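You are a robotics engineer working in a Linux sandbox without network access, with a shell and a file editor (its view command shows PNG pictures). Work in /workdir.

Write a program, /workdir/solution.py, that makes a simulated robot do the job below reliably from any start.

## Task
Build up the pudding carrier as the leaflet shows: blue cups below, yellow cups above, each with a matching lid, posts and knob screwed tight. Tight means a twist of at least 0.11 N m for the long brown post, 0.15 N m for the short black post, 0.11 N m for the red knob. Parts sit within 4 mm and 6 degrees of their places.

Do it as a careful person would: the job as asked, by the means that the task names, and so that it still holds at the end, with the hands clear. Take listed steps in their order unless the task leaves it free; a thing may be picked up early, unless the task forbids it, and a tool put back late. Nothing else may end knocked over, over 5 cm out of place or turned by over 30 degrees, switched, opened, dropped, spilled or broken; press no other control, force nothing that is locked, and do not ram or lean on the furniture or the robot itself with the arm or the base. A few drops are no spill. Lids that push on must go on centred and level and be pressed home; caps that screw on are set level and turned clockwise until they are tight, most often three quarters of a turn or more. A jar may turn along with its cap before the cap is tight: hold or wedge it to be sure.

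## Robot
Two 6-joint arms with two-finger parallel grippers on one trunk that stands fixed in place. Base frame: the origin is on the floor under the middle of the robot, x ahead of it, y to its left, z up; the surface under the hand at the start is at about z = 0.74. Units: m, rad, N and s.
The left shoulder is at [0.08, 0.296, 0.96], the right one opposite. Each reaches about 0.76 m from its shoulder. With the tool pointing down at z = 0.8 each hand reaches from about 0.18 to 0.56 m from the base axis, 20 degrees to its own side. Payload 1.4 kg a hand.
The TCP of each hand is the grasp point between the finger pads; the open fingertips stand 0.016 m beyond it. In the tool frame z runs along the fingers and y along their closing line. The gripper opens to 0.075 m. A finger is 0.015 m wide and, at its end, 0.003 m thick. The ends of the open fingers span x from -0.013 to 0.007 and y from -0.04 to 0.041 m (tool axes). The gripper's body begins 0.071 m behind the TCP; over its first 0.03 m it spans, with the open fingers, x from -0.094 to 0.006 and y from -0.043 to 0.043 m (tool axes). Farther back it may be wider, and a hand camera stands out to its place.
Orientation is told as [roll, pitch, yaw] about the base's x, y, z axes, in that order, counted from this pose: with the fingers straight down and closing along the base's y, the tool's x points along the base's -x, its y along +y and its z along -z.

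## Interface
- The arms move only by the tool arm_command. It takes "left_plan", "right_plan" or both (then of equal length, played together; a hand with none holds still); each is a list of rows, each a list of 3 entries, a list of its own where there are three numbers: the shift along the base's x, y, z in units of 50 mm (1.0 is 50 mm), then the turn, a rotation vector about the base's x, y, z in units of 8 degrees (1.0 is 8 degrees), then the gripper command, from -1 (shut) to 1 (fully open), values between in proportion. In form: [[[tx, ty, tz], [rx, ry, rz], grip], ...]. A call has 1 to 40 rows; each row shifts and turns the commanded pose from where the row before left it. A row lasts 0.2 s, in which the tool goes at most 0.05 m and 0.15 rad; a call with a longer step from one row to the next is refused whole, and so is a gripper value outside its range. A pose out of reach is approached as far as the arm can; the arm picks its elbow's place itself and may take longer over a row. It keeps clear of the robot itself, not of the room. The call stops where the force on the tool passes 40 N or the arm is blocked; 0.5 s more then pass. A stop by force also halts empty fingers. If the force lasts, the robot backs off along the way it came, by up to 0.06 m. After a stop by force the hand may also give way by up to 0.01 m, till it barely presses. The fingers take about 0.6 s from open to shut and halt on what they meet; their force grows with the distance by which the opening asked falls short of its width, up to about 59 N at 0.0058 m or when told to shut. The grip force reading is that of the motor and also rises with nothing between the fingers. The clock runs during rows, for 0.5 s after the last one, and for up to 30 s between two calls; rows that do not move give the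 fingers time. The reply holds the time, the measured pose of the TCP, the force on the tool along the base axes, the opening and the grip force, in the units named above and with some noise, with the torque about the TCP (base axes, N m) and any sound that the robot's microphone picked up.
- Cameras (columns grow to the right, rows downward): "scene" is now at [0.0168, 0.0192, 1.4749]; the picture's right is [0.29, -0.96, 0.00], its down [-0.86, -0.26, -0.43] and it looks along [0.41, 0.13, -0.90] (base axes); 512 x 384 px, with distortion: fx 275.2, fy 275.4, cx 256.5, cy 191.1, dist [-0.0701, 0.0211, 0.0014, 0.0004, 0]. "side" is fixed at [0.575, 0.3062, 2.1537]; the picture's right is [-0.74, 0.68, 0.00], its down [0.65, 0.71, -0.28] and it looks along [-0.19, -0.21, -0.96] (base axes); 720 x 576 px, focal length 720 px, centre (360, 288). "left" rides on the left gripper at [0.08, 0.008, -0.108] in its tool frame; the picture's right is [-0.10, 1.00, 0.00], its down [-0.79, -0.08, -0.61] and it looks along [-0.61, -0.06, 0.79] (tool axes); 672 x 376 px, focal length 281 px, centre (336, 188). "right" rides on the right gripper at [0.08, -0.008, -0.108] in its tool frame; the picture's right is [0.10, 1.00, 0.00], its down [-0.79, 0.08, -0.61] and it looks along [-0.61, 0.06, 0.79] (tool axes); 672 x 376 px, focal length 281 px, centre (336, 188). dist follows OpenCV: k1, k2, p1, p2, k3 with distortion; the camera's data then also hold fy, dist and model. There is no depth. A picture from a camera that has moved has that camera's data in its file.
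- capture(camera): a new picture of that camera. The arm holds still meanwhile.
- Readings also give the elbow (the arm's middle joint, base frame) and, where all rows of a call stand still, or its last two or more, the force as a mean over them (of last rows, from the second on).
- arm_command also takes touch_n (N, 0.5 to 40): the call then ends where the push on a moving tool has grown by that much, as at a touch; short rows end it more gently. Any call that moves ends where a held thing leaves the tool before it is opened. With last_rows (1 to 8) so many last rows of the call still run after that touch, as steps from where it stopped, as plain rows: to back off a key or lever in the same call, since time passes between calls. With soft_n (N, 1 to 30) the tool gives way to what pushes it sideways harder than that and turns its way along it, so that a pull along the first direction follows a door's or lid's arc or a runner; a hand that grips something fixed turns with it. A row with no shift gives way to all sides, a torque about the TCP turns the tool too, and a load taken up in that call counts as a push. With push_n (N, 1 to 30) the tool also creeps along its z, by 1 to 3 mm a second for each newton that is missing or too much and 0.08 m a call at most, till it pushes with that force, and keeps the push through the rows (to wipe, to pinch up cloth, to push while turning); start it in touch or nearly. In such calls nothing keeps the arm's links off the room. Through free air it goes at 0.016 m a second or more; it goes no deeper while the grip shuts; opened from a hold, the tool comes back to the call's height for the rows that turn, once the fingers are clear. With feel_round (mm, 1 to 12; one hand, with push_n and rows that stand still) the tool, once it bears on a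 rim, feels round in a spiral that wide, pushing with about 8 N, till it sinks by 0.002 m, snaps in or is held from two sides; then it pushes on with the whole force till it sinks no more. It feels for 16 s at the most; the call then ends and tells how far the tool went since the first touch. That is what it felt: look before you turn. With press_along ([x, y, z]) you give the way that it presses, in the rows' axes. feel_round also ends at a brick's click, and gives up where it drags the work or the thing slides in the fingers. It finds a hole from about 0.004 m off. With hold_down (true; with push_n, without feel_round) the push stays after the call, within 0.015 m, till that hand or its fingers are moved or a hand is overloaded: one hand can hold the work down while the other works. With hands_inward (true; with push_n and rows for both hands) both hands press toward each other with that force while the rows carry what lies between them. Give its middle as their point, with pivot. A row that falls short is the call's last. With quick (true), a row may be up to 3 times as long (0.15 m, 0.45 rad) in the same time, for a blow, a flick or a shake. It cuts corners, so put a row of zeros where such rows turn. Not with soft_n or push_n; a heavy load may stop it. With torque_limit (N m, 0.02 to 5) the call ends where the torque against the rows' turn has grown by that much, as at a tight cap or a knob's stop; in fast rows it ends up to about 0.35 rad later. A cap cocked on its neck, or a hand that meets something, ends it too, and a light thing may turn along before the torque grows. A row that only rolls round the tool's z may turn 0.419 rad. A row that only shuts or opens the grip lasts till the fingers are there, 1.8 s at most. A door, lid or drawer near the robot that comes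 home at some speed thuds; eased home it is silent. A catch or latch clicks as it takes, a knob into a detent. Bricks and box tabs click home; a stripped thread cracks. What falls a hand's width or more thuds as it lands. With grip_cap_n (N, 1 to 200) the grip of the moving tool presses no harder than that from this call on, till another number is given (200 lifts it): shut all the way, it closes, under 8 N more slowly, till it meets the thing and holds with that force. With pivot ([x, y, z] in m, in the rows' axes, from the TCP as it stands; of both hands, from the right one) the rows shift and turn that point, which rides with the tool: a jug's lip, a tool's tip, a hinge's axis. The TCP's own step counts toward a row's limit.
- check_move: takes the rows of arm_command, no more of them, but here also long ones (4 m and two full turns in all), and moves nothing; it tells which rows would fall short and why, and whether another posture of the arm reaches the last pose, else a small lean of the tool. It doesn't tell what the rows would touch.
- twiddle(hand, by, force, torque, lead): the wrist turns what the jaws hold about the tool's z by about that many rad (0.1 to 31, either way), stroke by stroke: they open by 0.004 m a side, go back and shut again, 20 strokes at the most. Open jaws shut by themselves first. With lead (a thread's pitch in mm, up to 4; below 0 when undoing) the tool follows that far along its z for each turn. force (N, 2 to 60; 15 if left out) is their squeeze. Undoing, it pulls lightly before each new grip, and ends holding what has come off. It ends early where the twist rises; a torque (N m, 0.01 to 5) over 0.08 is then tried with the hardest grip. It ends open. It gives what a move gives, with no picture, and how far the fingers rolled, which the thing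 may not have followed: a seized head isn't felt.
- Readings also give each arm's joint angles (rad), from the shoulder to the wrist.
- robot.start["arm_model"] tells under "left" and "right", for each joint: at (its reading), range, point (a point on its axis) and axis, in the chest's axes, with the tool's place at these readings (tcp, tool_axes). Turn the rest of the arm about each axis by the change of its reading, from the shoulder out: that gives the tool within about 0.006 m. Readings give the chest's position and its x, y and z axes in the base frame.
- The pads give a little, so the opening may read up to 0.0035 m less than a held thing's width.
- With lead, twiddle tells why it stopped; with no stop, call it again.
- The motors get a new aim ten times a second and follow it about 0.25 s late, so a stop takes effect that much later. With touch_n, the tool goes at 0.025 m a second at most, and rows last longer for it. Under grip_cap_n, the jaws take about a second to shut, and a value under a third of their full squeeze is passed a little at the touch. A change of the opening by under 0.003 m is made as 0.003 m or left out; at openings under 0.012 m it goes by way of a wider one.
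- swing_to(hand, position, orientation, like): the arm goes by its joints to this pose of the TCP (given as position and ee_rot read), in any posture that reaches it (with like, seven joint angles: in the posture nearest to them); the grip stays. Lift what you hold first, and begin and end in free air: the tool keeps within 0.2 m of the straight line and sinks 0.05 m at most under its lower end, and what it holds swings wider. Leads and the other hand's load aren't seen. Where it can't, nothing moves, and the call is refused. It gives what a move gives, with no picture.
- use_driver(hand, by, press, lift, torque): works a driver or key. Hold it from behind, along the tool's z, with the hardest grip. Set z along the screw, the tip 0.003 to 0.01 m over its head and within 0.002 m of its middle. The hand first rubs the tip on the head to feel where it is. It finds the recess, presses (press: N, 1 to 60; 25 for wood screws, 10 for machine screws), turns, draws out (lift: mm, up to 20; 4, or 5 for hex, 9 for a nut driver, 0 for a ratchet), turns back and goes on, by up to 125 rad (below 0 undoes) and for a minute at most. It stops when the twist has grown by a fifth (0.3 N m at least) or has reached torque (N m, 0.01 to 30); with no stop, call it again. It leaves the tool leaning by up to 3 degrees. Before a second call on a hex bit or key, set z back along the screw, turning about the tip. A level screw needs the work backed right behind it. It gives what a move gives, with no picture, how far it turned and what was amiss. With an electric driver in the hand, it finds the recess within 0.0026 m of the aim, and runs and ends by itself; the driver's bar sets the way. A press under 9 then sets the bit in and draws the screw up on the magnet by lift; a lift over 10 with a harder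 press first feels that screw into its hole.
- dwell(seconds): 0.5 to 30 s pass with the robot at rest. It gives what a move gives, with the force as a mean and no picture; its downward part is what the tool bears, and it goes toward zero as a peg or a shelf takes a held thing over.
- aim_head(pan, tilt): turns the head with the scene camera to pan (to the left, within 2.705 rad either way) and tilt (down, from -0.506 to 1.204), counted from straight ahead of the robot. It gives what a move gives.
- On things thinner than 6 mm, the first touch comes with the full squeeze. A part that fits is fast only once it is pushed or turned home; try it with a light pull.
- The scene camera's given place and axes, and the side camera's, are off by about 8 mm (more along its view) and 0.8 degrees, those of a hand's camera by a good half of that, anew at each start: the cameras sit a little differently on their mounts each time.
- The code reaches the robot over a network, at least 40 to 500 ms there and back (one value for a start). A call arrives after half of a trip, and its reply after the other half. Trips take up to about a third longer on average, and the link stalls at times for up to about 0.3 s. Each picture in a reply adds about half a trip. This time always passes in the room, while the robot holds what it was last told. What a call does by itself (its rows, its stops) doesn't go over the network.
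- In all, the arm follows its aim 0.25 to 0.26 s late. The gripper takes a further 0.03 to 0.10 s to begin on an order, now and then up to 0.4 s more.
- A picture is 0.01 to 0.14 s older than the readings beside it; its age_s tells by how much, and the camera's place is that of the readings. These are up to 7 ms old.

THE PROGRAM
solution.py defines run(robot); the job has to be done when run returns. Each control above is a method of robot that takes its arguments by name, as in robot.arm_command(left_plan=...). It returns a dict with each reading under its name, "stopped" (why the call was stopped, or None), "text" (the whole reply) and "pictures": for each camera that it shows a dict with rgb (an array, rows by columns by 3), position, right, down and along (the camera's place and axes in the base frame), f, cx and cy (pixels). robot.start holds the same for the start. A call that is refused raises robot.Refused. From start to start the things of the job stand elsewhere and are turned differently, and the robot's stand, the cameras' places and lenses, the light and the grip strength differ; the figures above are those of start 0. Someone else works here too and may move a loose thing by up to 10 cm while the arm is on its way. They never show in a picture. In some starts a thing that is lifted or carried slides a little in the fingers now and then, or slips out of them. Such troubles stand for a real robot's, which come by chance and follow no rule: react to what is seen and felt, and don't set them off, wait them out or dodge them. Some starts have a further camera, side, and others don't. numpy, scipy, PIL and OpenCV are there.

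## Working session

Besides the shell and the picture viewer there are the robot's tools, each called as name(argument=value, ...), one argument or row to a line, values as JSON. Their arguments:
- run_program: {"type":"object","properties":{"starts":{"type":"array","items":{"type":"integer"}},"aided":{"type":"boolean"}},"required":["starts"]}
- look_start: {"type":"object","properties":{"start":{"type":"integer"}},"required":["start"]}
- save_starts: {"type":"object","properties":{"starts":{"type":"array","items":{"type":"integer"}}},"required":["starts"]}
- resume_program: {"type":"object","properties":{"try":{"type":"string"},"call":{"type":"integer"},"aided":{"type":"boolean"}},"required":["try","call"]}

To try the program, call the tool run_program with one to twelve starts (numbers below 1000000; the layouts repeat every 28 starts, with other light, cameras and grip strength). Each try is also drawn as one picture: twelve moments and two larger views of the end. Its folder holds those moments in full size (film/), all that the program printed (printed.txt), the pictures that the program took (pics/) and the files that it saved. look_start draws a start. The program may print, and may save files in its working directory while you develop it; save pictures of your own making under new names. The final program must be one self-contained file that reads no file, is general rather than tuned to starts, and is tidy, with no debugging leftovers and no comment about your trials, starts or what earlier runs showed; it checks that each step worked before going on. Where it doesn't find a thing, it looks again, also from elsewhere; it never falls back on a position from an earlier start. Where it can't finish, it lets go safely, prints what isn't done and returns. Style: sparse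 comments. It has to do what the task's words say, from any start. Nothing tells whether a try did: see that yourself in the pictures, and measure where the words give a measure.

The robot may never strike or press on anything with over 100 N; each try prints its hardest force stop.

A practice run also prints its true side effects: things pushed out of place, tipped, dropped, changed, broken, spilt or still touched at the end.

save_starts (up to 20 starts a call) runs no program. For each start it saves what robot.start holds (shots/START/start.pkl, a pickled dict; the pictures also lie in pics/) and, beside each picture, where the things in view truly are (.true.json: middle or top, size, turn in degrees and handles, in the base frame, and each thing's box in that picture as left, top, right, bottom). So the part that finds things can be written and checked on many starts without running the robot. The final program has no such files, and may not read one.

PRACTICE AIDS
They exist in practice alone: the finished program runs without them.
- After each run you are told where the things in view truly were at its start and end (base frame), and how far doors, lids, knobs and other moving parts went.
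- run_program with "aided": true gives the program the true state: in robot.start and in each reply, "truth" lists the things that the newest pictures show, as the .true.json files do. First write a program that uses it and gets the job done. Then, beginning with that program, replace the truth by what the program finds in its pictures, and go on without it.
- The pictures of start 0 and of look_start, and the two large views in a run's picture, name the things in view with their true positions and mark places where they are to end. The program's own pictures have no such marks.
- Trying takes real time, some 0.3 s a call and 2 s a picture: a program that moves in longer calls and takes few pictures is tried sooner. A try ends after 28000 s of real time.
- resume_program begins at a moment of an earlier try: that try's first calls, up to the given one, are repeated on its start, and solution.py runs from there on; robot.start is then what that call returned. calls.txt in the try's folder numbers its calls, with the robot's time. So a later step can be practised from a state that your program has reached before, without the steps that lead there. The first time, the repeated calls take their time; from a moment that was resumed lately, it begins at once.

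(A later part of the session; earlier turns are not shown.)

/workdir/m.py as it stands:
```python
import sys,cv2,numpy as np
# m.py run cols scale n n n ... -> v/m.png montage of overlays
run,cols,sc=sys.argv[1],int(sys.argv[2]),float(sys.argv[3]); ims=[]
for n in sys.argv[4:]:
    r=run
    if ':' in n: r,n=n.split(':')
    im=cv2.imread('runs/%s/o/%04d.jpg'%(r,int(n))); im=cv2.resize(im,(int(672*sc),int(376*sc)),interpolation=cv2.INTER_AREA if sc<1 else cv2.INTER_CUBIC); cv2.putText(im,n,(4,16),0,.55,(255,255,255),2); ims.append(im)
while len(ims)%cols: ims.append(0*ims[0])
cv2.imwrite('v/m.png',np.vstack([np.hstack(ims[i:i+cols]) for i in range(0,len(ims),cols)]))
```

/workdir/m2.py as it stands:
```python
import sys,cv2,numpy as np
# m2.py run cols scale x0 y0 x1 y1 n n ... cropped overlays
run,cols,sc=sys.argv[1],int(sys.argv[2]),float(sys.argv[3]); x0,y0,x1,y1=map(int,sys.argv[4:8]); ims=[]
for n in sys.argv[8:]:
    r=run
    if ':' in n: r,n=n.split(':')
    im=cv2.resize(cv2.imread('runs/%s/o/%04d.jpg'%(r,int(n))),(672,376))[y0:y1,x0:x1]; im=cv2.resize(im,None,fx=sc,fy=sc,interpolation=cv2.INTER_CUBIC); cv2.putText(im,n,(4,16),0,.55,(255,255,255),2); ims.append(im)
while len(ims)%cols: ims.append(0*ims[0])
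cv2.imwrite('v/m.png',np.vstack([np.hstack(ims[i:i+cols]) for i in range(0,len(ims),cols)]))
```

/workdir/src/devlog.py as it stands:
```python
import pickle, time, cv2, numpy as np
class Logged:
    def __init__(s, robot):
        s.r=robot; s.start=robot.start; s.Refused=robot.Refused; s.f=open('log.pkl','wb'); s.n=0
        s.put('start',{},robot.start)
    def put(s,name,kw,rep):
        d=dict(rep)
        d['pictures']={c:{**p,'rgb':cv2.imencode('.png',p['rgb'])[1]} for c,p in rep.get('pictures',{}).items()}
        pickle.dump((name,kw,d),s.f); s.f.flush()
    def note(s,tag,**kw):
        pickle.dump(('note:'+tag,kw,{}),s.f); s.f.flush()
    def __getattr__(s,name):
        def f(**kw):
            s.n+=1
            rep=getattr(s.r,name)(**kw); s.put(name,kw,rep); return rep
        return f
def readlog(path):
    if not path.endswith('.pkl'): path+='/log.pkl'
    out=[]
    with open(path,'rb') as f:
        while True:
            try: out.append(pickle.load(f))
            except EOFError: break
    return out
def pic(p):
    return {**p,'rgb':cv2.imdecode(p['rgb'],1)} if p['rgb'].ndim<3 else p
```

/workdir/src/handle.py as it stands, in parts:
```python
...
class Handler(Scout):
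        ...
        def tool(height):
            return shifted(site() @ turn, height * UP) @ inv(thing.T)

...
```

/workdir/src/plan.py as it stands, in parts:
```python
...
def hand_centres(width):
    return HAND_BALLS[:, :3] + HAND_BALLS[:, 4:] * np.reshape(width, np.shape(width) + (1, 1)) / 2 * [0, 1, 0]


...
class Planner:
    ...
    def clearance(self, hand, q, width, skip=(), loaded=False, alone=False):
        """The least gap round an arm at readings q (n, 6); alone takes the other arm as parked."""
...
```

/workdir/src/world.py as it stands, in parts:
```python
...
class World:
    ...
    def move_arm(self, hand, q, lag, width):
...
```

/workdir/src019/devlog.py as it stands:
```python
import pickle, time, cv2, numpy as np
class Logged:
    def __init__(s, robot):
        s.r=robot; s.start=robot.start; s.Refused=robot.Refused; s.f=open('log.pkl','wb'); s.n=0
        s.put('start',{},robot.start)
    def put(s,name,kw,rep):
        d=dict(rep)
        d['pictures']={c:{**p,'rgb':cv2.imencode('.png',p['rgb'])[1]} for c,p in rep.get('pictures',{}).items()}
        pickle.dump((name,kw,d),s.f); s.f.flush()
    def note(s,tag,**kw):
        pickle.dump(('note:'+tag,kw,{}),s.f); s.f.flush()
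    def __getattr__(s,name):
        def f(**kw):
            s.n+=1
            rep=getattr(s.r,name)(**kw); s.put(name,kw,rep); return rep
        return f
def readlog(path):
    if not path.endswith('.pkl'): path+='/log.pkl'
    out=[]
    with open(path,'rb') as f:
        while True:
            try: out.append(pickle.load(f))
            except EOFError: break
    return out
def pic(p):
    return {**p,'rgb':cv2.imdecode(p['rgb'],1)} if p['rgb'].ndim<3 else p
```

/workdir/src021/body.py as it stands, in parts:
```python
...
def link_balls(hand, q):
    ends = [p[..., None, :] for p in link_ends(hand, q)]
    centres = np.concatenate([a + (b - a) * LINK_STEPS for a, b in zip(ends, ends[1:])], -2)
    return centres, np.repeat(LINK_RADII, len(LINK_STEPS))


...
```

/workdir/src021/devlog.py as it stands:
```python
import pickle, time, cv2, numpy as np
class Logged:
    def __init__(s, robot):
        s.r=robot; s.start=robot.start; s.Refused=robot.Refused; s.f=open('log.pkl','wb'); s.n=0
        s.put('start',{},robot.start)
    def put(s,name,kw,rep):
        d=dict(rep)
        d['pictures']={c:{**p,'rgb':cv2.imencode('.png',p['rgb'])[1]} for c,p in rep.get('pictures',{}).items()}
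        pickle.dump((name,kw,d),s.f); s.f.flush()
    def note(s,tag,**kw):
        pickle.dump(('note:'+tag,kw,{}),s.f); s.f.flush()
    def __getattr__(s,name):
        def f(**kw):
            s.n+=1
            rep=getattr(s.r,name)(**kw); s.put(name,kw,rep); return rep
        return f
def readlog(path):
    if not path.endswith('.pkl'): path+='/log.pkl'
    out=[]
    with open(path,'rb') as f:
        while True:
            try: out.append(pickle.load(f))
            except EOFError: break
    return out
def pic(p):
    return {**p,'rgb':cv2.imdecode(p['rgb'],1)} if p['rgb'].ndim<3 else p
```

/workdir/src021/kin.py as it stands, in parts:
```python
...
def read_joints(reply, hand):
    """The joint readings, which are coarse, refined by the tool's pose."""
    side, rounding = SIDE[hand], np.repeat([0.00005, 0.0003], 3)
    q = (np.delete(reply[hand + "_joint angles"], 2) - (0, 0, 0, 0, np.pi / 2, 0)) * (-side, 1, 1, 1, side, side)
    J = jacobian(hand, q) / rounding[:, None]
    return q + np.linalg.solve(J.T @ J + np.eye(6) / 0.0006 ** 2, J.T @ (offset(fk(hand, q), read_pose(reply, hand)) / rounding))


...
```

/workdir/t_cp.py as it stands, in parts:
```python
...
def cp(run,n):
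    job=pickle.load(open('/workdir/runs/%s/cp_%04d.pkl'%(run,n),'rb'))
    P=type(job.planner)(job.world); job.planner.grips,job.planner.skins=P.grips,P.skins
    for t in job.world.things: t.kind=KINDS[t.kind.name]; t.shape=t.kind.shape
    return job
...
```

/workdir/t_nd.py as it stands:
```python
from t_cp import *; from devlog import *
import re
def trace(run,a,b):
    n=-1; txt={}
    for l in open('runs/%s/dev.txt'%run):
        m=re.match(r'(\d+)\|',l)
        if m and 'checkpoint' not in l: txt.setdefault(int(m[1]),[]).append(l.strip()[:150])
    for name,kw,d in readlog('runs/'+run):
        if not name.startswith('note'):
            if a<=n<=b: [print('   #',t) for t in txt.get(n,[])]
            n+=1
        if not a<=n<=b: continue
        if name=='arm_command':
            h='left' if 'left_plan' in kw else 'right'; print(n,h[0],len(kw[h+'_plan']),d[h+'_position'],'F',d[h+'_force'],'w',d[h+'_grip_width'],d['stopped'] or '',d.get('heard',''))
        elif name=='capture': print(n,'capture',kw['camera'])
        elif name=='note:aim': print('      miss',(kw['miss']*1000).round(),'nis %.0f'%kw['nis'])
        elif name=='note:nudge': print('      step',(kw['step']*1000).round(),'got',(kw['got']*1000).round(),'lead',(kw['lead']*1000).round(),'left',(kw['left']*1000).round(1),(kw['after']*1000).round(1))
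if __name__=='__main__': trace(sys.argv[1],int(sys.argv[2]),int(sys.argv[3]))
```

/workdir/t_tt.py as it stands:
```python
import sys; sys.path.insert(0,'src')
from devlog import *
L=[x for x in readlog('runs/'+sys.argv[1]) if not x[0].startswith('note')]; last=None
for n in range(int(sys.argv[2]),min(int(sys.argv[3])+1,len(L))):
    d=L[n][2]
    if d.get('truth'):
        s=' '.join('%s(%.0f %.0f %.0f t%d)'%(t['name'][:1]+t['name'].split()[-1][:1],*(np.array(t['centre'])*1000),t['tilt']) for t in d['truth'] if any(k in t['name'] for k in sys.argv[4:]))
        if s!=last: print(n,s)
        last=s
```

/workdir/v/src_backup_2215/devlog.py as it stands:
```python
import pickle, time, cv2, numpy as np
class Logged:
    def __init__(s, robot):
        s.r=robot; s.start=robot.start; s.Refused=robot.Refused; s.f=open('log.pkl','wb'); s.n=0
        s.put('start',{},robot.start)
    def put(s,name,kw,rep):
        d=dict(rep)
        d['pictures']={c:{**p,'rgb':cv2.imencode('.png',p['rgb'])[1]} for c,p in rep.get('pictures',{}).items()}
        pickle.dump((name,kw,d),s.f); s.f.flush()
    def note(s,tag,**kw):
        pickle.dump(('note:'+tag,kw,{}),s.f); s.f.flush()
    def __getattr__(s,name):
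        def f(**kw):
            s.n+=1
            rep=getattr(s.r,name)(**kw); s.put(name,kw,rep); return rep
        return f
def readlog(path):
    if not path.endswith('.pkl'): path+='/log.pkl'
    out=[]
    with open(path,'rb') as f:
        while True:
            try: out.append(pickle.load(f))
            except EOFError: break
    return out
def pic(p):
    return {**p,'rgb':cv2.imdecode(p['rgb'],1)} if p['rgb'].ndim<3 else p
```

```bash
cd /workdir && grep -v "checkpoint\|stroke" runs/022_start1/dev.txt | cut -c1-170 | sed -n '1,/take blue lid/p' | grep -v "in hand"
```

```text
176|309 SETBACK no long post is to be seen
196|351 SETBACK the long post can't be gripped where it lies
198|384 SETBACK the long post can't be gripped where it lies
198|384 take long post left [0.676 0.115 0.754] cost 11.68 tilt 92.21 tool 31.29 [0.492 0.254 0.768]
201|420 take long post left [0.678 0.114 0.752] cost 11.06 tilt 91.15 tool 30.15 [0.492 0.254 0.768]
211|442   closed 16.90 left [-4.   0.8 -3.6]
218|450   down [ 0.352 -0.442 -0.689]
222|454 take long post left [0.495 0.202 0.765] cost 1.43 tilt 92.27 tool 22.28 [0.52  0.044 0.767]
230|469   closed 23.90 left [0.356 0.531 0.027]
238|479   over [ 0.569 -0.101  0.715] [ 0.9  0.5  0.3  8.7 16.8  3.2] turn [  0.3  -0.1 -55.4]
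239|481   slid [ 1.6 -1.8  3.7] turn [  0.   -0.6 -54.9]
240|482   slid [ 1.9 -0.9  3.6] turn [ -0.   -0.7 -54.8]
244|486   set long post True 0.74 [2.3 3.6 0.9 0. ] [ 1.9 -1.3  3.6]
244|486 screw long post left 135.00 30.00
363|739 take blue cup left [0.344 0.018 0.775] cost 0.29 tilt 0.10 tool 39.95 [0.548 0.092 0.767]
373|758   closed 54.10 left [-2.   0.4  0.6]
381|770   over [-0.075 -0.362 -0.481]
382|771   down [ 1.375 -0.019 -0.317]
386|775   set blue cup True 0.76 [ 0.2 -0.6  0.5  0. ] [ 0.023 -0.21  -0.552]
386|775 take blue cup left [0.489 0.293 0.775] cost 3.50 tilt 0.27 tool 39.86 [ 0.547 -0.002  0.767]
392|790   closed 54.10 left [-0.     0.876  0.171]
401|808   over [-0.052  0.446 -1.051]
402|809   down [ 0.792  0.205 -0.881]
406|813   set blue cup True 0.85 [ 1.3 -0.2  0.4  0. ] [ 0.294 -1.215 -0.24 ]
406|813 take blue cup right [0.658 0.021 0.775] cost 0.69 tilt 0.48 tool 50.18 [0.466 0.045 0.767]
416|835   closed 54.30 left [-0.352 -1.389  0.205]
423|845   over [-0.484 -0.492 -0.099]
424|846   down [-0.351  1.667  0.682]
428|850   set blue cup True 0.71 [ 0.7 -0.   0.6  0. ] [ 0.109  0.694 -0.022]
428|850 take blue lid left [0.402 0.196 0.767] cost 0.66 tilt 0.05 tool 30.00 [0.548 0.091 0.803]
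```

```bash
cd /workdir && python3 t_tt.py 022_start14 372 388 "yellow pud" tier; python3 - <<'EOF'
import sys; sys.path.insert(0,'src')
from devlog import *
L=[x for x in readlog('runs/022_start1') if not x[0].startswith('note')]
for n,(name,kw,d) in enumerate(L[:200]):
    if name=='capture':
        t=[t for t in d.get('truth',[]) if 'long' in t['name']]
        if t: print(n,kw['camera'],t[0].get('box'),end='; ')
EOF
```

```text
372 ut(478 52 850 t4) yc(509 99 862 t4) yc(425 54 879 t4) yc(504 4 862 t4)
374 ut(478 53 850 t3) yc(509 99 862 t3) yc(426 57 866 t3) yc(504 4 862 t3)
375 ut(477 53 849 t0) yc(508 99 863 t0) yc(425 58 864 t3) yc(503 4 863 t0)
376 ut(477 53 849 t0) yc(508 99 863 t0) yc(424 58 863 t0) yc(502 4 863 t0)
4 scene None; 6 left None; 8 left None; 10 left None; 12 left None; 14 left None; 16 left None; 18 left None; 20 left None; 23 right None; 25 right None; 27 right None; 29 right None; 31 right None; 34 scene None; 36 left None; 38 left None; 40 left None; 42 left None; 44 left None; 46 left None; 48 left None; 50 left None; 52 left None; 54 left None; 56 left None; 58 left None; 60 left None; 62 left None; 64 left None; 66 left None; 68 left None; 70 left None; 72 left None; 74 left None; 76 left None; 78 left None; 80 left None; 82 left None; 84 left None; 86 left None; 88 left None; 91 right None; 93 right None; 95 right None; 97 right None; 99 right None; 101 right None; 103 right None; 105 right None; 107 right None; 109 right None; 111 right None; 113 right None; 115 right None; 118 scene None; 120 left None; 122 left None; 124 left None; 126 left None; 128 left None; 130 left None; 132 left None; 134 left None; 136 left None; 138 left None; 140 left None; 142 left None; 144 left None; 146 left None; 148 left None; 151 right None; 153 right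 None; 155 right None; 157 right None; 159 right None; 161 right None; 163 right None; 165 right None; 167 right None; 169 right None; 171 right None; 173 right None; 175 right None; 178 scene None; 180 left None; 182 left None; 184 left None; 186 left None; 188 left None; 190 left None; 192 left None; 194 left None; 196 left None; 198 left None; 
```

```bash
cd /workdir && python3 m.py 022_start1 3 0.64 8 14 18 42 44 46 48 50 52 54 56 58 60 62 64
```

```text
(no output)
```

View /workdir/v/m.png

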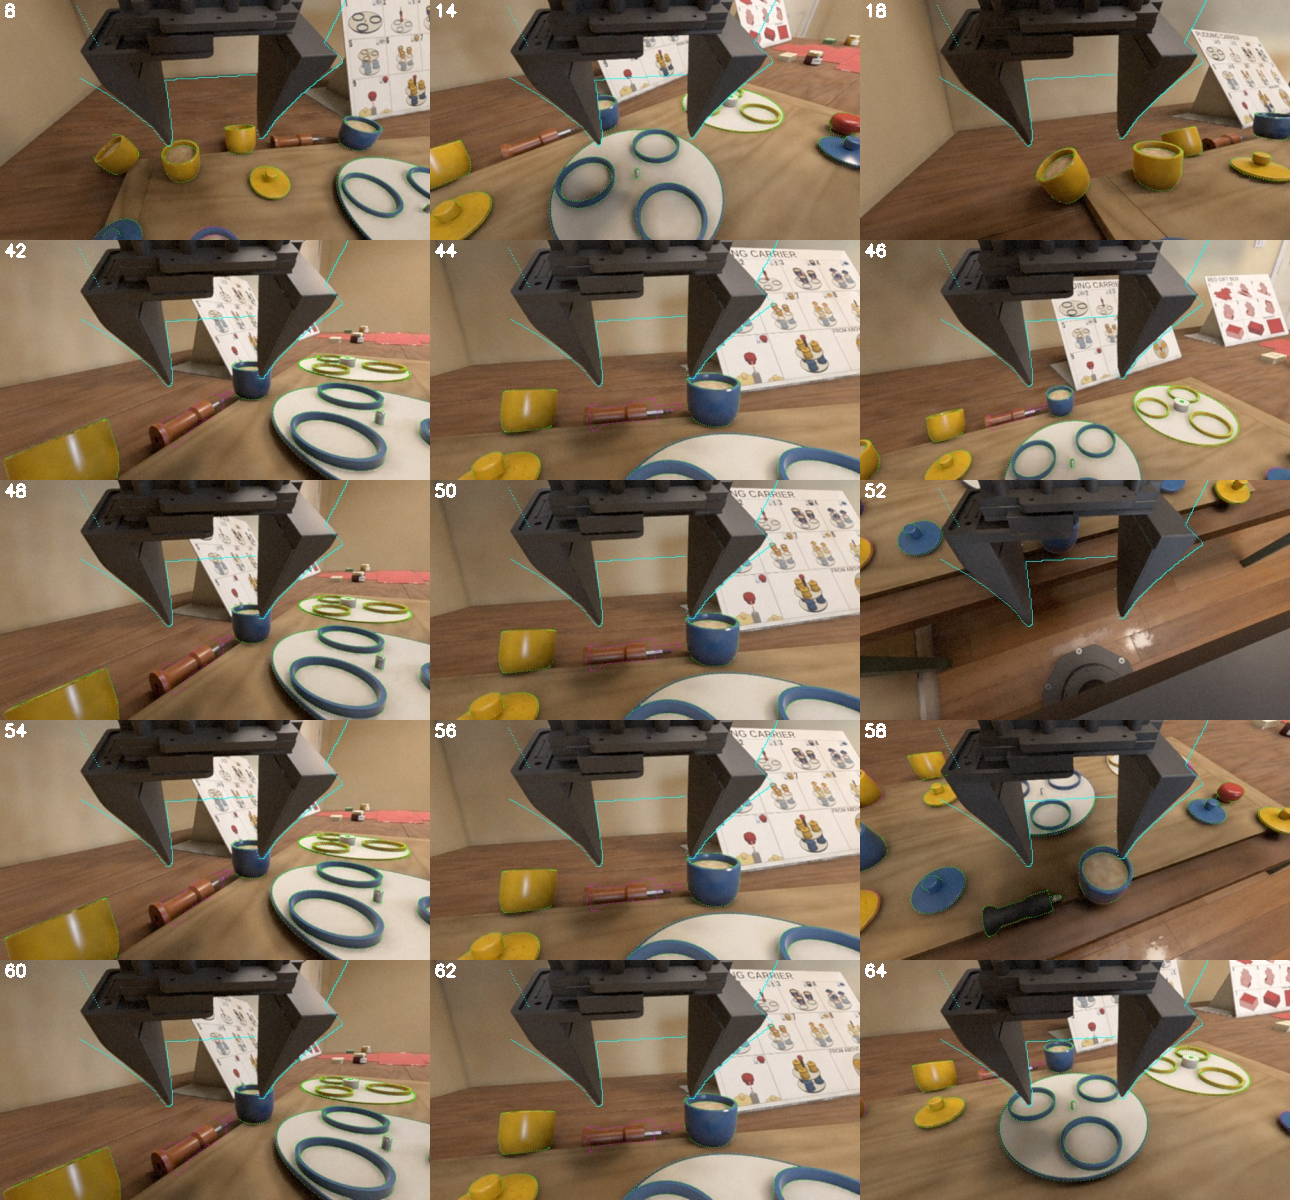

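```bash
cd /workdir && for s in 22 1 14; do grep "again\|inspect" runs/022_start$s/dev.txt | sed -e "s/\[[-0-9., ]*\])//g" -e "s/[(',]//g" | cut -c1-330; done; python3 m2.py 022_start14 3 1.4 190 110 490 376 904 906 908 022_start22:$(grep again runs/022_start22/dev.txt | sed -n 2p | cut -d'|' -f1) 022_start22:$(grep again runs/022_start22/dev.txt | sed -n 4p | cut -d'|' -f1) 022_start1:$(grep again runs/022_start1/dev.txt | sed -n 2p | cut -d'|' -f1)
```

```text
111|240   again long post True 0.69 [0.1 3.7 0.4 0. ]
382|832 inspect [long post 0 0  blue cup 0 4  blue cup 0 16  blue cup 0 9  blue lid 0 0  blue lid 0 0  blue lid 0 0 ]
522|1067 inspect [long post 0 45  blue cup 0 49  blue cup 1 61  blue cup 0 54  blue lid 0 20  blue lid 2 45  blue lid 0 44  tier 0 0  yellow cup 0 3  yellow cup 0 3  yellow cup 1 10  yellow lid 0 0  yellow lid 0 0  yellow lid 0 0 ]
524|1072   again blue lid False 0.88 [0.5 0.2 0.1 0. ]
526|1077   again blue lid False 0.88 [0.5 0.2 0.1 0. ]
528|1079   again blue lid False 0.88 [0.5 0.2 0.1 0. ]
684|1413   again knob True 0.75 [0.5 4.7 1.2 0. ]
836|1809 inspect [long post 0 91  blue cup 0 142  blue cup 1 154  blue cup 0 147  blue lid 1 113  blue lid 0 138  blue lid 2 54  tier 0 0  yellow cup 0 6  yellow cup 0 10  yellow cup 0 55  yellow lid 0 0  yellow lid 0 1  yellow lid 0 0  short post 0 0  knob 0 0 ]
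838|1812   again blue lid False 0.64 [1.7 0.4 0.3 0. ]
840|1817   again blue lid False 0.64 [1.7 0.4 0.3 0. ]
842|1820   again blue lid False 0.64 [1.7 0.4 0.3 0. ]
503|969 inspect [long post 0 0  blue cup 0 3  blue cup 0 15  blue cup 0 9  blue lid 0 0  blue lid 0 1  blue lid 0 0 ]
583|1097   again yellow cup True 0.76 [ 1.4 -0.6  0.1  0. ]
654|1205 inspect [long post 0 45  blue cup 0 48  blue cup 0 5  blue cup 0 54  blue lid 2 22  blue lid 5 46  blue lid 1 45  tier 0 0  yellow cup 0 3  yellow cup 0 5  yellow cup 1 10  yellow lid 0 0  yellow lid 0 0  yellow lid 0 0 ]
656|1210   again blue lid False 0.56 [1.2 0.  0.1 0. ]
658|1214   again blue lid False 0.56 [1.2 0.  0.1 0. ]
660|1215   again blue lid False 0.56 [1.2 0.  0.1 0. ]
662|1218   again blue lid False 0.87 [1.  0.1 0.2 0. ]
664|1220   again blue lid False 0.87 [1.1 0.1 0.2 0. ]
666|1222   again blue lid False 0.87 [1.  0.1 0.2 0. ]
1046|1968 inspect [long post 0 103  blue cup 0 157  blue cup 0 114  blue cup 0 163  blue lid 2 131  blue lid 0 155  blue lid 1 154  tier 0 0  yellow cup 0 12  yellow cup 0 2  yellow cup 1 119  yellow lid 0 0  yellow lid 0 1  yellow lid 0 0  short post 0 0  knob 0 0 ]
1048|1973   again blue lid False 0.56 [ 1.2 -0.   0.1  0. ]
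1050|1977   again blue lid False 0.56 [1.2 0.  0.1 0. ]
1052|1979   again blue lid False 0.56 [1.2 0.  0.1 0. ]
1054|1981   again blue lid False 0.87 [1.  0.1 0.2 0. ]
1056|1983   again blue lid False 0.87 [1.  0.1 0.2 0. ]
1058|1986   again blue lid False 0.87 [1.  0.1 0.2 0. ]
293|537 inspect [long post 0 0  blue cup 0 3  blue cup 0 15  blue cup 0 10  blue lid 0 0  blue lid 0 0  blue lid 0 0 ]
380|660   again yellow cup True 0.71 [ 6.2 -1.9  2.7  0. ]
382|663   again yellow cup True 0.62 [ 4.9 -0.9  2.3  0. ]
387|672 inspect [long post 0 28  blue cup 0 31  blue cup 0 43  blue cup 0 38  blue lid 1 4  blue lid 1 28  blue lid 0 28  tier 0 0  yellow cup 0 0  yellow cup 0 0 ]
479|816 inspect [long post 0 56  blue cup 0 59  blue cup 0 71  blue cup 0 66  blue lid 1 32  blue lid 3 56  blue lid 0 56  tier 0 0  yellow cup 0 3  yellow cup 0 18  yellow cup 1 10  yellow lid 0 0  yellow lid 0 0  yellow lid 0 0 ]
481|821   again blue lid False 0.86 [0.7 0.3 0.2 0. ]
483|825   again blue lid False 0.86 [0.7 0.3 0.2 0. ]
485|828   again blue lid False 0.86 [0.7 0.2 0.2 0. ]
902|1705 inspect [long post 0 127  blue cup 0 46  blue cup 0 201  blue cup 0 196  blue lid 2 162  blue lid 0 186  blue lid 0 186  tier 0 0  yellow cup 0 10  yellow cup 0 122  yellow cup 0 6  yellow lid 0 0  yellow lid 0 1  yellow lid 0 0  short post 0 0  knob 0 0 ]
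904|1710   again blue lid False 0.62 [ 0.1 -0.   0.1  0. ]
906|1713   again blue lid False 0.62 [ 0.1 -0.   0.1  0. ]
908|1715   again blue lid False 0.62 [ 0.1 -0.   0.1  0. ]
```

View /workdir/v/m.png

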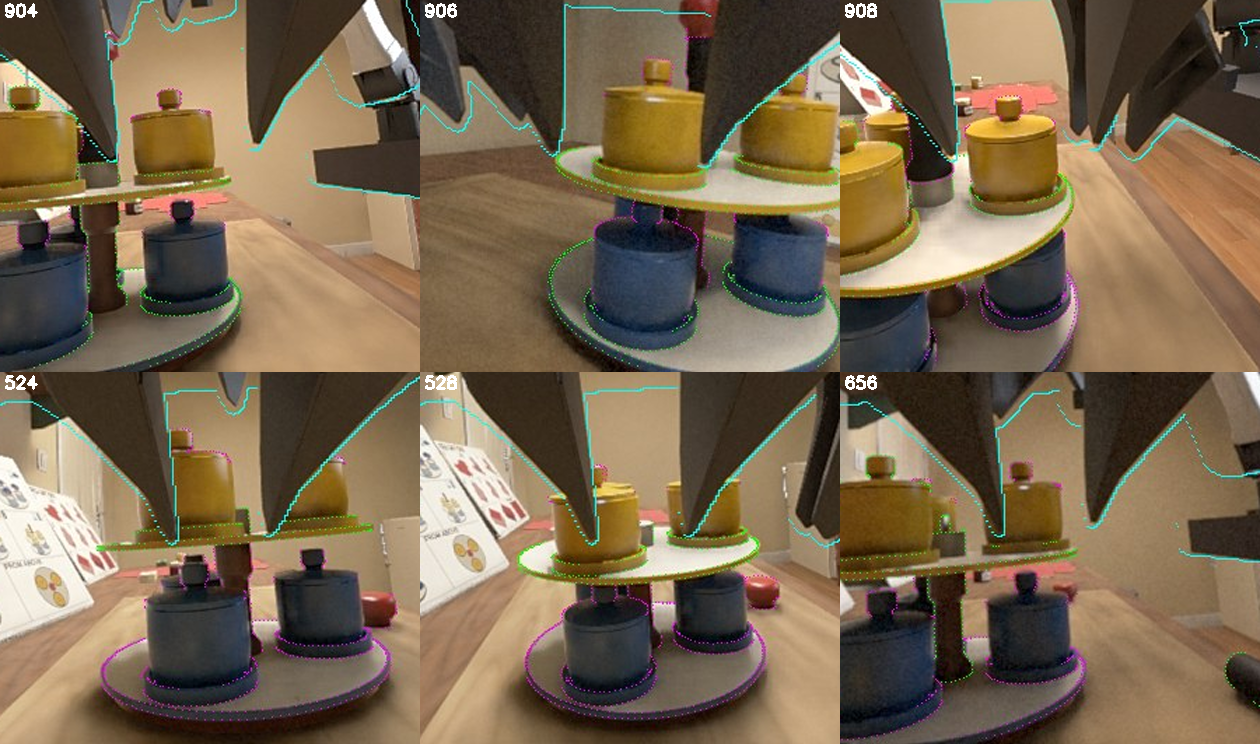

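```bash
cd /workdir && cat t_cp.py; cat > t_aa.py <<'EOF'
from t_cp import *; from devlog import *
np.set_printoptions(precision=1,suppress=True,linewidth=200)
J=cp('022_start5',557); L=[x for x in readlog('runs/022_start5') if not x[0].startswith('note')]
d=L[565][2]; P=J.planner
qs={h:read_joints(d,h) for h in SIDE}
print(d['text'][:600])
def balls(h,q,w):
    T=fk(h,q); X=hand_centres(w)@T[:3,:3].T+T[:3,3]; l,r=link_balls(h,q); return np.r_[X,l],np.r_[HAND_BALLS[:,3],r]
(X,r),(Y,s)=[balls(h,qs[h],d[h+'_grip_width']) for h in ('right','left')]
D=cdist(X,Y)-r[:,None]-s; i,j=np.unravel_index(D.argmin(),D.shape); print('read gap',D.min()*1000,i,j,len(HAND_BALLS),HAND_BALLS[min(i,len(HAND_BALLS)-1)]*1000,HAND_BALLS[min(j,len(HAND_BALLS)-1)]*1000)
for h in SIDE: J.world.move_arm(h,qs[h],np.zeros(6),d[h+'_grip_width']); print(h,J.world.arms[h].tool[:3,3]*1000,fk(h,qs[h])[:3,3]*1000)
print('clearance',P.clearance('right',qs['right'][None],0.033)*1000)
path=np.linspace(qs['right'],[1.079,0.851,1.259,0.625,-1.029,-1.179],10); print(P.clearance('right',path,0.033)*1000)
for q in path:
    X,r=balls('right',q,.033); print('%.0f'%((cdist(X,Y)-r[:,None]-s).min()*1000),end=' ')
EOF
python3 t_aa.py
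```

```text
import sys; sys.path.insert(0,'/workdir/src')
from job import *
import pickle
np.set_printoptions(precision=3,suppress=True,linewidth=200)
def cp(run,n):
    job=pickle.load(open('/workdir/runs/%s/cp_%04d.pkl'%(run,n),'rb'))
    P=type(job.planner)(job.world); job.planner.grips,job.planner.skins=P.grips,P.skins
    for t in job.world.things: t.kind=KINDS[t.kind.name]; t.shape=t.kind.shape
    return job
def show(J):
    for t in J.world.things: print(t.kind.name,t.middle,round(np.degrees(tilt_of(t.pose))),t.sightings,'placed' if t.placed else 'held' if t.held else '')
time_s: 978.0
left_position: [0.5476, 0.1227, 0.8808]
left_ee_rot: [0.136, -0.871, -1.695]
left_force: [-5.6, -0.3, 0.3]
left_torque: [0.01, -0.04, 0.02]
left_grip_width: 0.0329
left_grip_force: 0.1
left_joint angles: [0.161, 0.84, 0.0, 1.147, 0.902, 0.719, -1.354]
left_elbow: [0.274, 0.2651, 1.136]
right_position: [0.4272, 0.0848, 0.9689]
right_ee_rot: [0.042, -0.995, -0.164]
right_force: [-2.2, -7.5, -1.5]
right_torque: [0.03, 0.03, 0.06]
right_grip_width: 0.0329
right_grip_force: 0.0
right_joint angles: [1.004, 0.637, 0.0, 1.232, 0.679, 2.426, 0.869]
right_elbow: [0.1552, -0.1511, 1.1719]
r
read gap 44.65989250393849 7 90 113 [  -8.8    1.9    9.     2.1 1000. ] [-81. -33. -69.  22.   0.]
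left [534.  125.1 875.7] [547.5 122.7 880.8]
right [419.5  75.8 959.7] [427.2  84.8 968.9]
clearance [40.2]
[40.2 42.1 44.2 42.7 39.4 37.5 37.2 38.4 36.9 33.7]
45 46 49 53 56 53 52 53 55 58 
```

```bash
cd /workdir && python3 t_nd.py 022_start10 739 756 | grep -v miss | cut -c1-200; python3 t_tt.py 022_start10 739 790 knob;  python3 m.py 022_start10 3 0.64 742 745 747 753 756 763
```

```text
739 capture left
   # 739|1323 take knob left [ 0.195 -0.107  0.766] cost 11.45 tilt 174.92 tool 50.57 [0.27  0.234 0.772]
740 l 16 [0.2178, -0.0709, 0.8259] F [-2.4, 1.3, 1.6] w 0.0365  
741 l 1 [0.2168, -0.0708, 0.8256] F [-1.4, 0.9, 1.6] w 0.0405  
742 capture left
   # 742|1342 take knob right [ 0.195 -0.106  0.766] cost 11.16 tilt 176.86 tool 41.55 [ 0.27  -0.232  0.772]
743 l 24 [0.2604, 0.3608, 1.0089] F [-1.4, -0.7, -0.3] w 0.0405  
744 r 9 [0.2292, -0.132, 0.8207] F [-0.8, -1.0, 1.0] w 0.0532  
745 r 1 [0.2292, -0.132, 0.8207] F [-1.0, 0.2, 1.7] w 0.0414  
746 capture right
747 r 3 [0.2128, -0.1159, 0.8018] F [-1.1, -1.5, 2.2] w 0.0414  
748 capture right
749 r 3 [0.2017, -0.1074, 0.7883] F [-0.4, 0.3, 1.7] w 0.0414  
750 r 1 [0.2009, -0.106, 0.7866] F [-0.7, -0.5, 1.1] w 0.0414  
      step [  8.   6.   0. -15.   5.  -5.] got [  5.   8.   1. -11.   5.  -2.] lead [ 5. 12.  2. -7.  5. -6.] left [-0.   2.6 -2. ] [ 0.9  1.2 -0.1]
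751 r 2 [0.1938, -0.1017, 0.796] F [2.9, -0.2, -2.8] w 0.0068 stopped in row 2 (right hand): the held thing left the tool; the commanded pose is now the measured one 
   # 751|1372 SETBACK the right arm stopped: stopped in row 2 (right hand): the held thing left the tool; the commanded pose is now the measured one
752 r 1 [0.1933, -0.1013, 0.7964] F [-0.2, -0.2, 0.0] w 0.0251  
753 r 5 [0.2198, -0.1224, 0.8262] F [0.0, 1.0, -2.8] w 0.0251  
   # 753|1375 take knob right [ 0.195 -0.105  0.767] cost 11.92 tilt 177.18 tool 53.83 [ 0.27  -0.232  0.772]
754 r 23 [0.2286, -0.147, 0.806] F [-0.5, 0.2, 1.3] w 0.0251  
755 r 1 [0.2284, -0.147, 0.8059] F [0.4, 1.1, 0.6] w 0.0451  
756 capture right
   # 756|1395 take knob right [ 0.162 -0.121  0.759] cost 11.80 tilt 57.70 tool 37.05 [ 0.27  -0.208  0.765]
739 rk(206 -105 767 t180)
751 rk(195 -107 766 t165)
752 rk(165 -116 756 t62)
753 rk(166 -115 756 t63)[ WARN:0@0.014] global loadsave.cpp:275 findDecoder imread_('runs/022_start10/o/0745.jpg'): can't open/read file: check file path/integrity
Traceback (most recent call last):
  File "/workdir/m.py", line 7, in <module>
    im=cv2.imread('runs/%s/o/%04d.jpg'%(r,int(n))); im=cv2.resize(im,(int(672*sc),int(376*sc)),interpolation=cv2.INTER_AREA if sc<1 else cv2.INTER_CUBIC); cv2.putText(im,n,(4,16),0,.55,(255,255,255),2); ims.append(im)
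                                                       ~~~~~~~~~~^^^^^^^^^^^^^^^^^^^^^^^^^^^^^^^^^^^^^^^^^^^^^^^^^^^^^^^^^^^^^^^^^^^^^^^^^^^^^^^^^^^^^^^^
cv2.error: OpenCV(4.12.0) /io/opencv/modules/imgproc/src/resize.cpp:4208: error: (-215:Assertion failed) !ssize.empty() in function 'resize'
```

View /workdir/v/m.png

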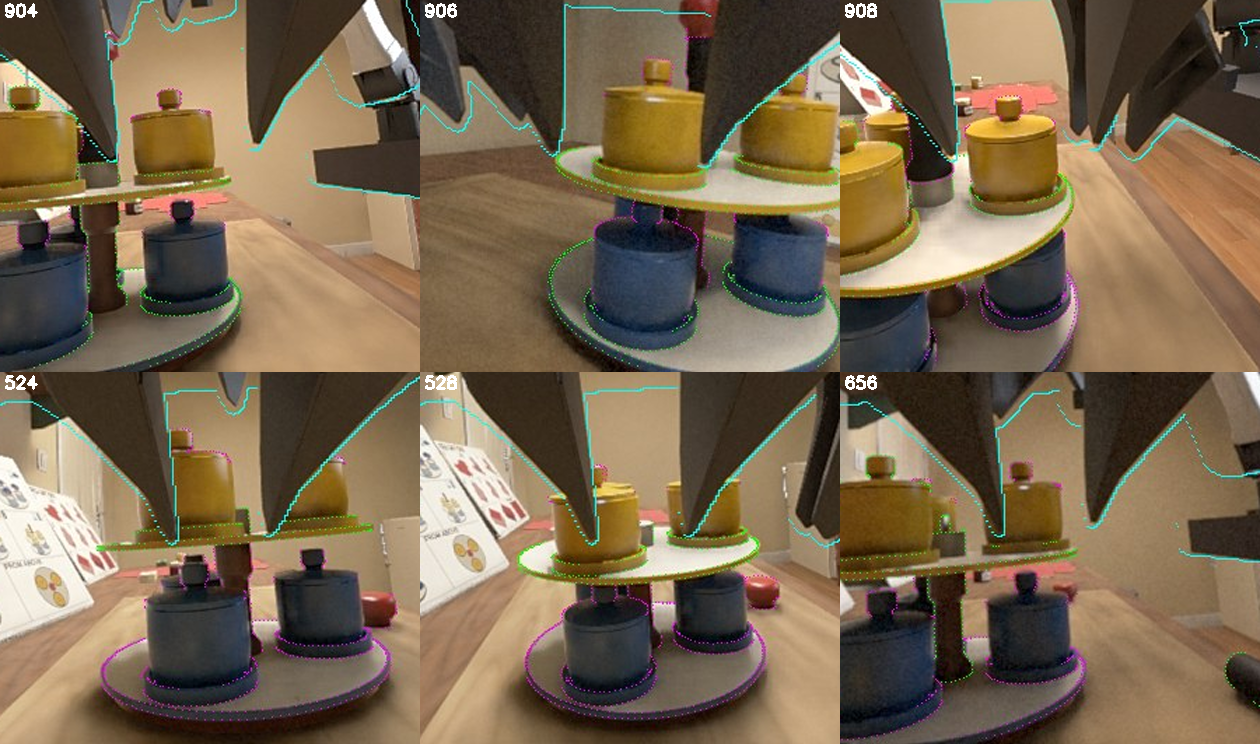

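```bash
cd /workdir && for s in 0 1 10 14 22 25 5; do echo "== $s"; grep "stroke\|screw" runs/022_start$s/dev.txt | awk '/screw/{printf "\n%s %s %s %s: ", $3,$4,$5,$6; next} !/None/ || $3>0.08 {printf "%s/%s%s ", $3,$4,($6=="trip"?"":"(-)")}'; echo; done; grep -c crack runs/022*/printed.txt; python3 - <<'EOF'
import sys,glob; sys.path.insert(0,'/workdir/src')
from devlog import *
from collections import Counter
for run in sorted(glob.glob('/workdir/runs/022_*')):
    L=[x for x in readlog(run) if not x[0].startswith('note')]
    print(run[-8:],[(n,d['heard']) for n,(a,b,d) in enumerate(L) if d.get('heard')][:12])
EOF
```

```text
== 0

long post left 150.00: 0.07/124.6 0.07/149.1 0.07/107.5 0.07/3.5 0.25/15.4 0.25/0.6 
short post left 150.00: 0.07/144.9 0.07/100.5 0.07/7.9 0.20/6.8 0.20/0.3 
knob left 150.00 5.00: 0.07/53.2 0.07/1.3 0.16/13.3 0.16/0.4 
== 1

long post left 135.00: 0.07/1.9 0.07/134.4 0.07/82.4 0.07/2.3 0.25/15.9 0.25/-0.2 
short post left 115.00: 0.07/17.5 0.07/14.0 0.07/19.7 0.07/3.2 0.20/15.1 0.20/1.9 
knob left 110.00 40.00: 0.07/4.5 0.16/22.6(-) 0.07/20.7 0.07/15.5 0.15/10.9 0.15/2.3 
== 10

long post left 150.00: 0.07/115.7 0.07/135.4 0.07/103.1 0.07/29.6 0.07/2.0 0.25/18.1 0.25/0.4 
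short post left 150.00: 0.07/94.6 0.07/3.4 0.20/21.0(-) 0.07/1.0 0.07/1.5 0.18/0.2 0.18/0.3 
== 14

long post left 150.00: 0.07/123.1 0.07/117.4 0.07/128.6 0.07/9.6 0.07/10.4 0.25/10.2 0.25/0.6 
short post left 145.00: 0.07/24.3 0.07/22.2 0.07/105.0 0.07/2.2 0.20/17.2 0.20/0.3 
knob left 130.00 25.00: 0.07/77.5 0.07/3.4 0.16/4.4 0.16/12.7 
== 22

long post right 150.00: 0.07/81.7 0.07/1.1 0.25/10.5 0.25/6.5 
short post right 135.00: 0.07/98.1 0.07/5.7 0.20/2.1 0.20/7.7 
knob right 120.00 35.00: 0.07/3.1 0.07/2.1 0.16/15.5 0.16/0.4 
== 25

long post left 150.00: 0.07/83.2 0.07/3.5 0.25/17.9 0.25/1.9 
short post left 150.00: 0.07/89.6 0.07/3.0 0.20/21.1(-) 0.07/0.7 0.07/1.1 0.18/0.2 0.18/0.5 
knob right 150.00 15.00: 0.07/5.2 0.07/9.9 0.07/26.3 0.07/2.3 0.16/19.9 0.16/0.1 
== 5

long post left 135.00: 0.07/92.7 0.07/0.8 0.25/12.1 0.25/0.3 
short post left 120.00: 0.07/6.2 0.07/10.8 0.20/14.4 0.20/0.8 
knob left 115.00 45.00: 0.07/88.7 0.07/0.5 0.16/2.4 0.16/1.1 
runs/022_start0/printed.txt:0
runs/022_start1/printed.txt:0
runs/022_start10/printed.txt:0
runs/022_start14/printed.txt:0
runs/022_start2/printed.txt:0
runs/022_start22/printed.txt:0
runs/022_start25/printed.txt:0
runs/022_start5/printed.txt:0
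2_start0 []
2_start1 []
_start10 [(715, 'thud')]
_start14 []
2_start2 [(451, 'thud')]
_start22 []
_start25 []
2_start5 []
```

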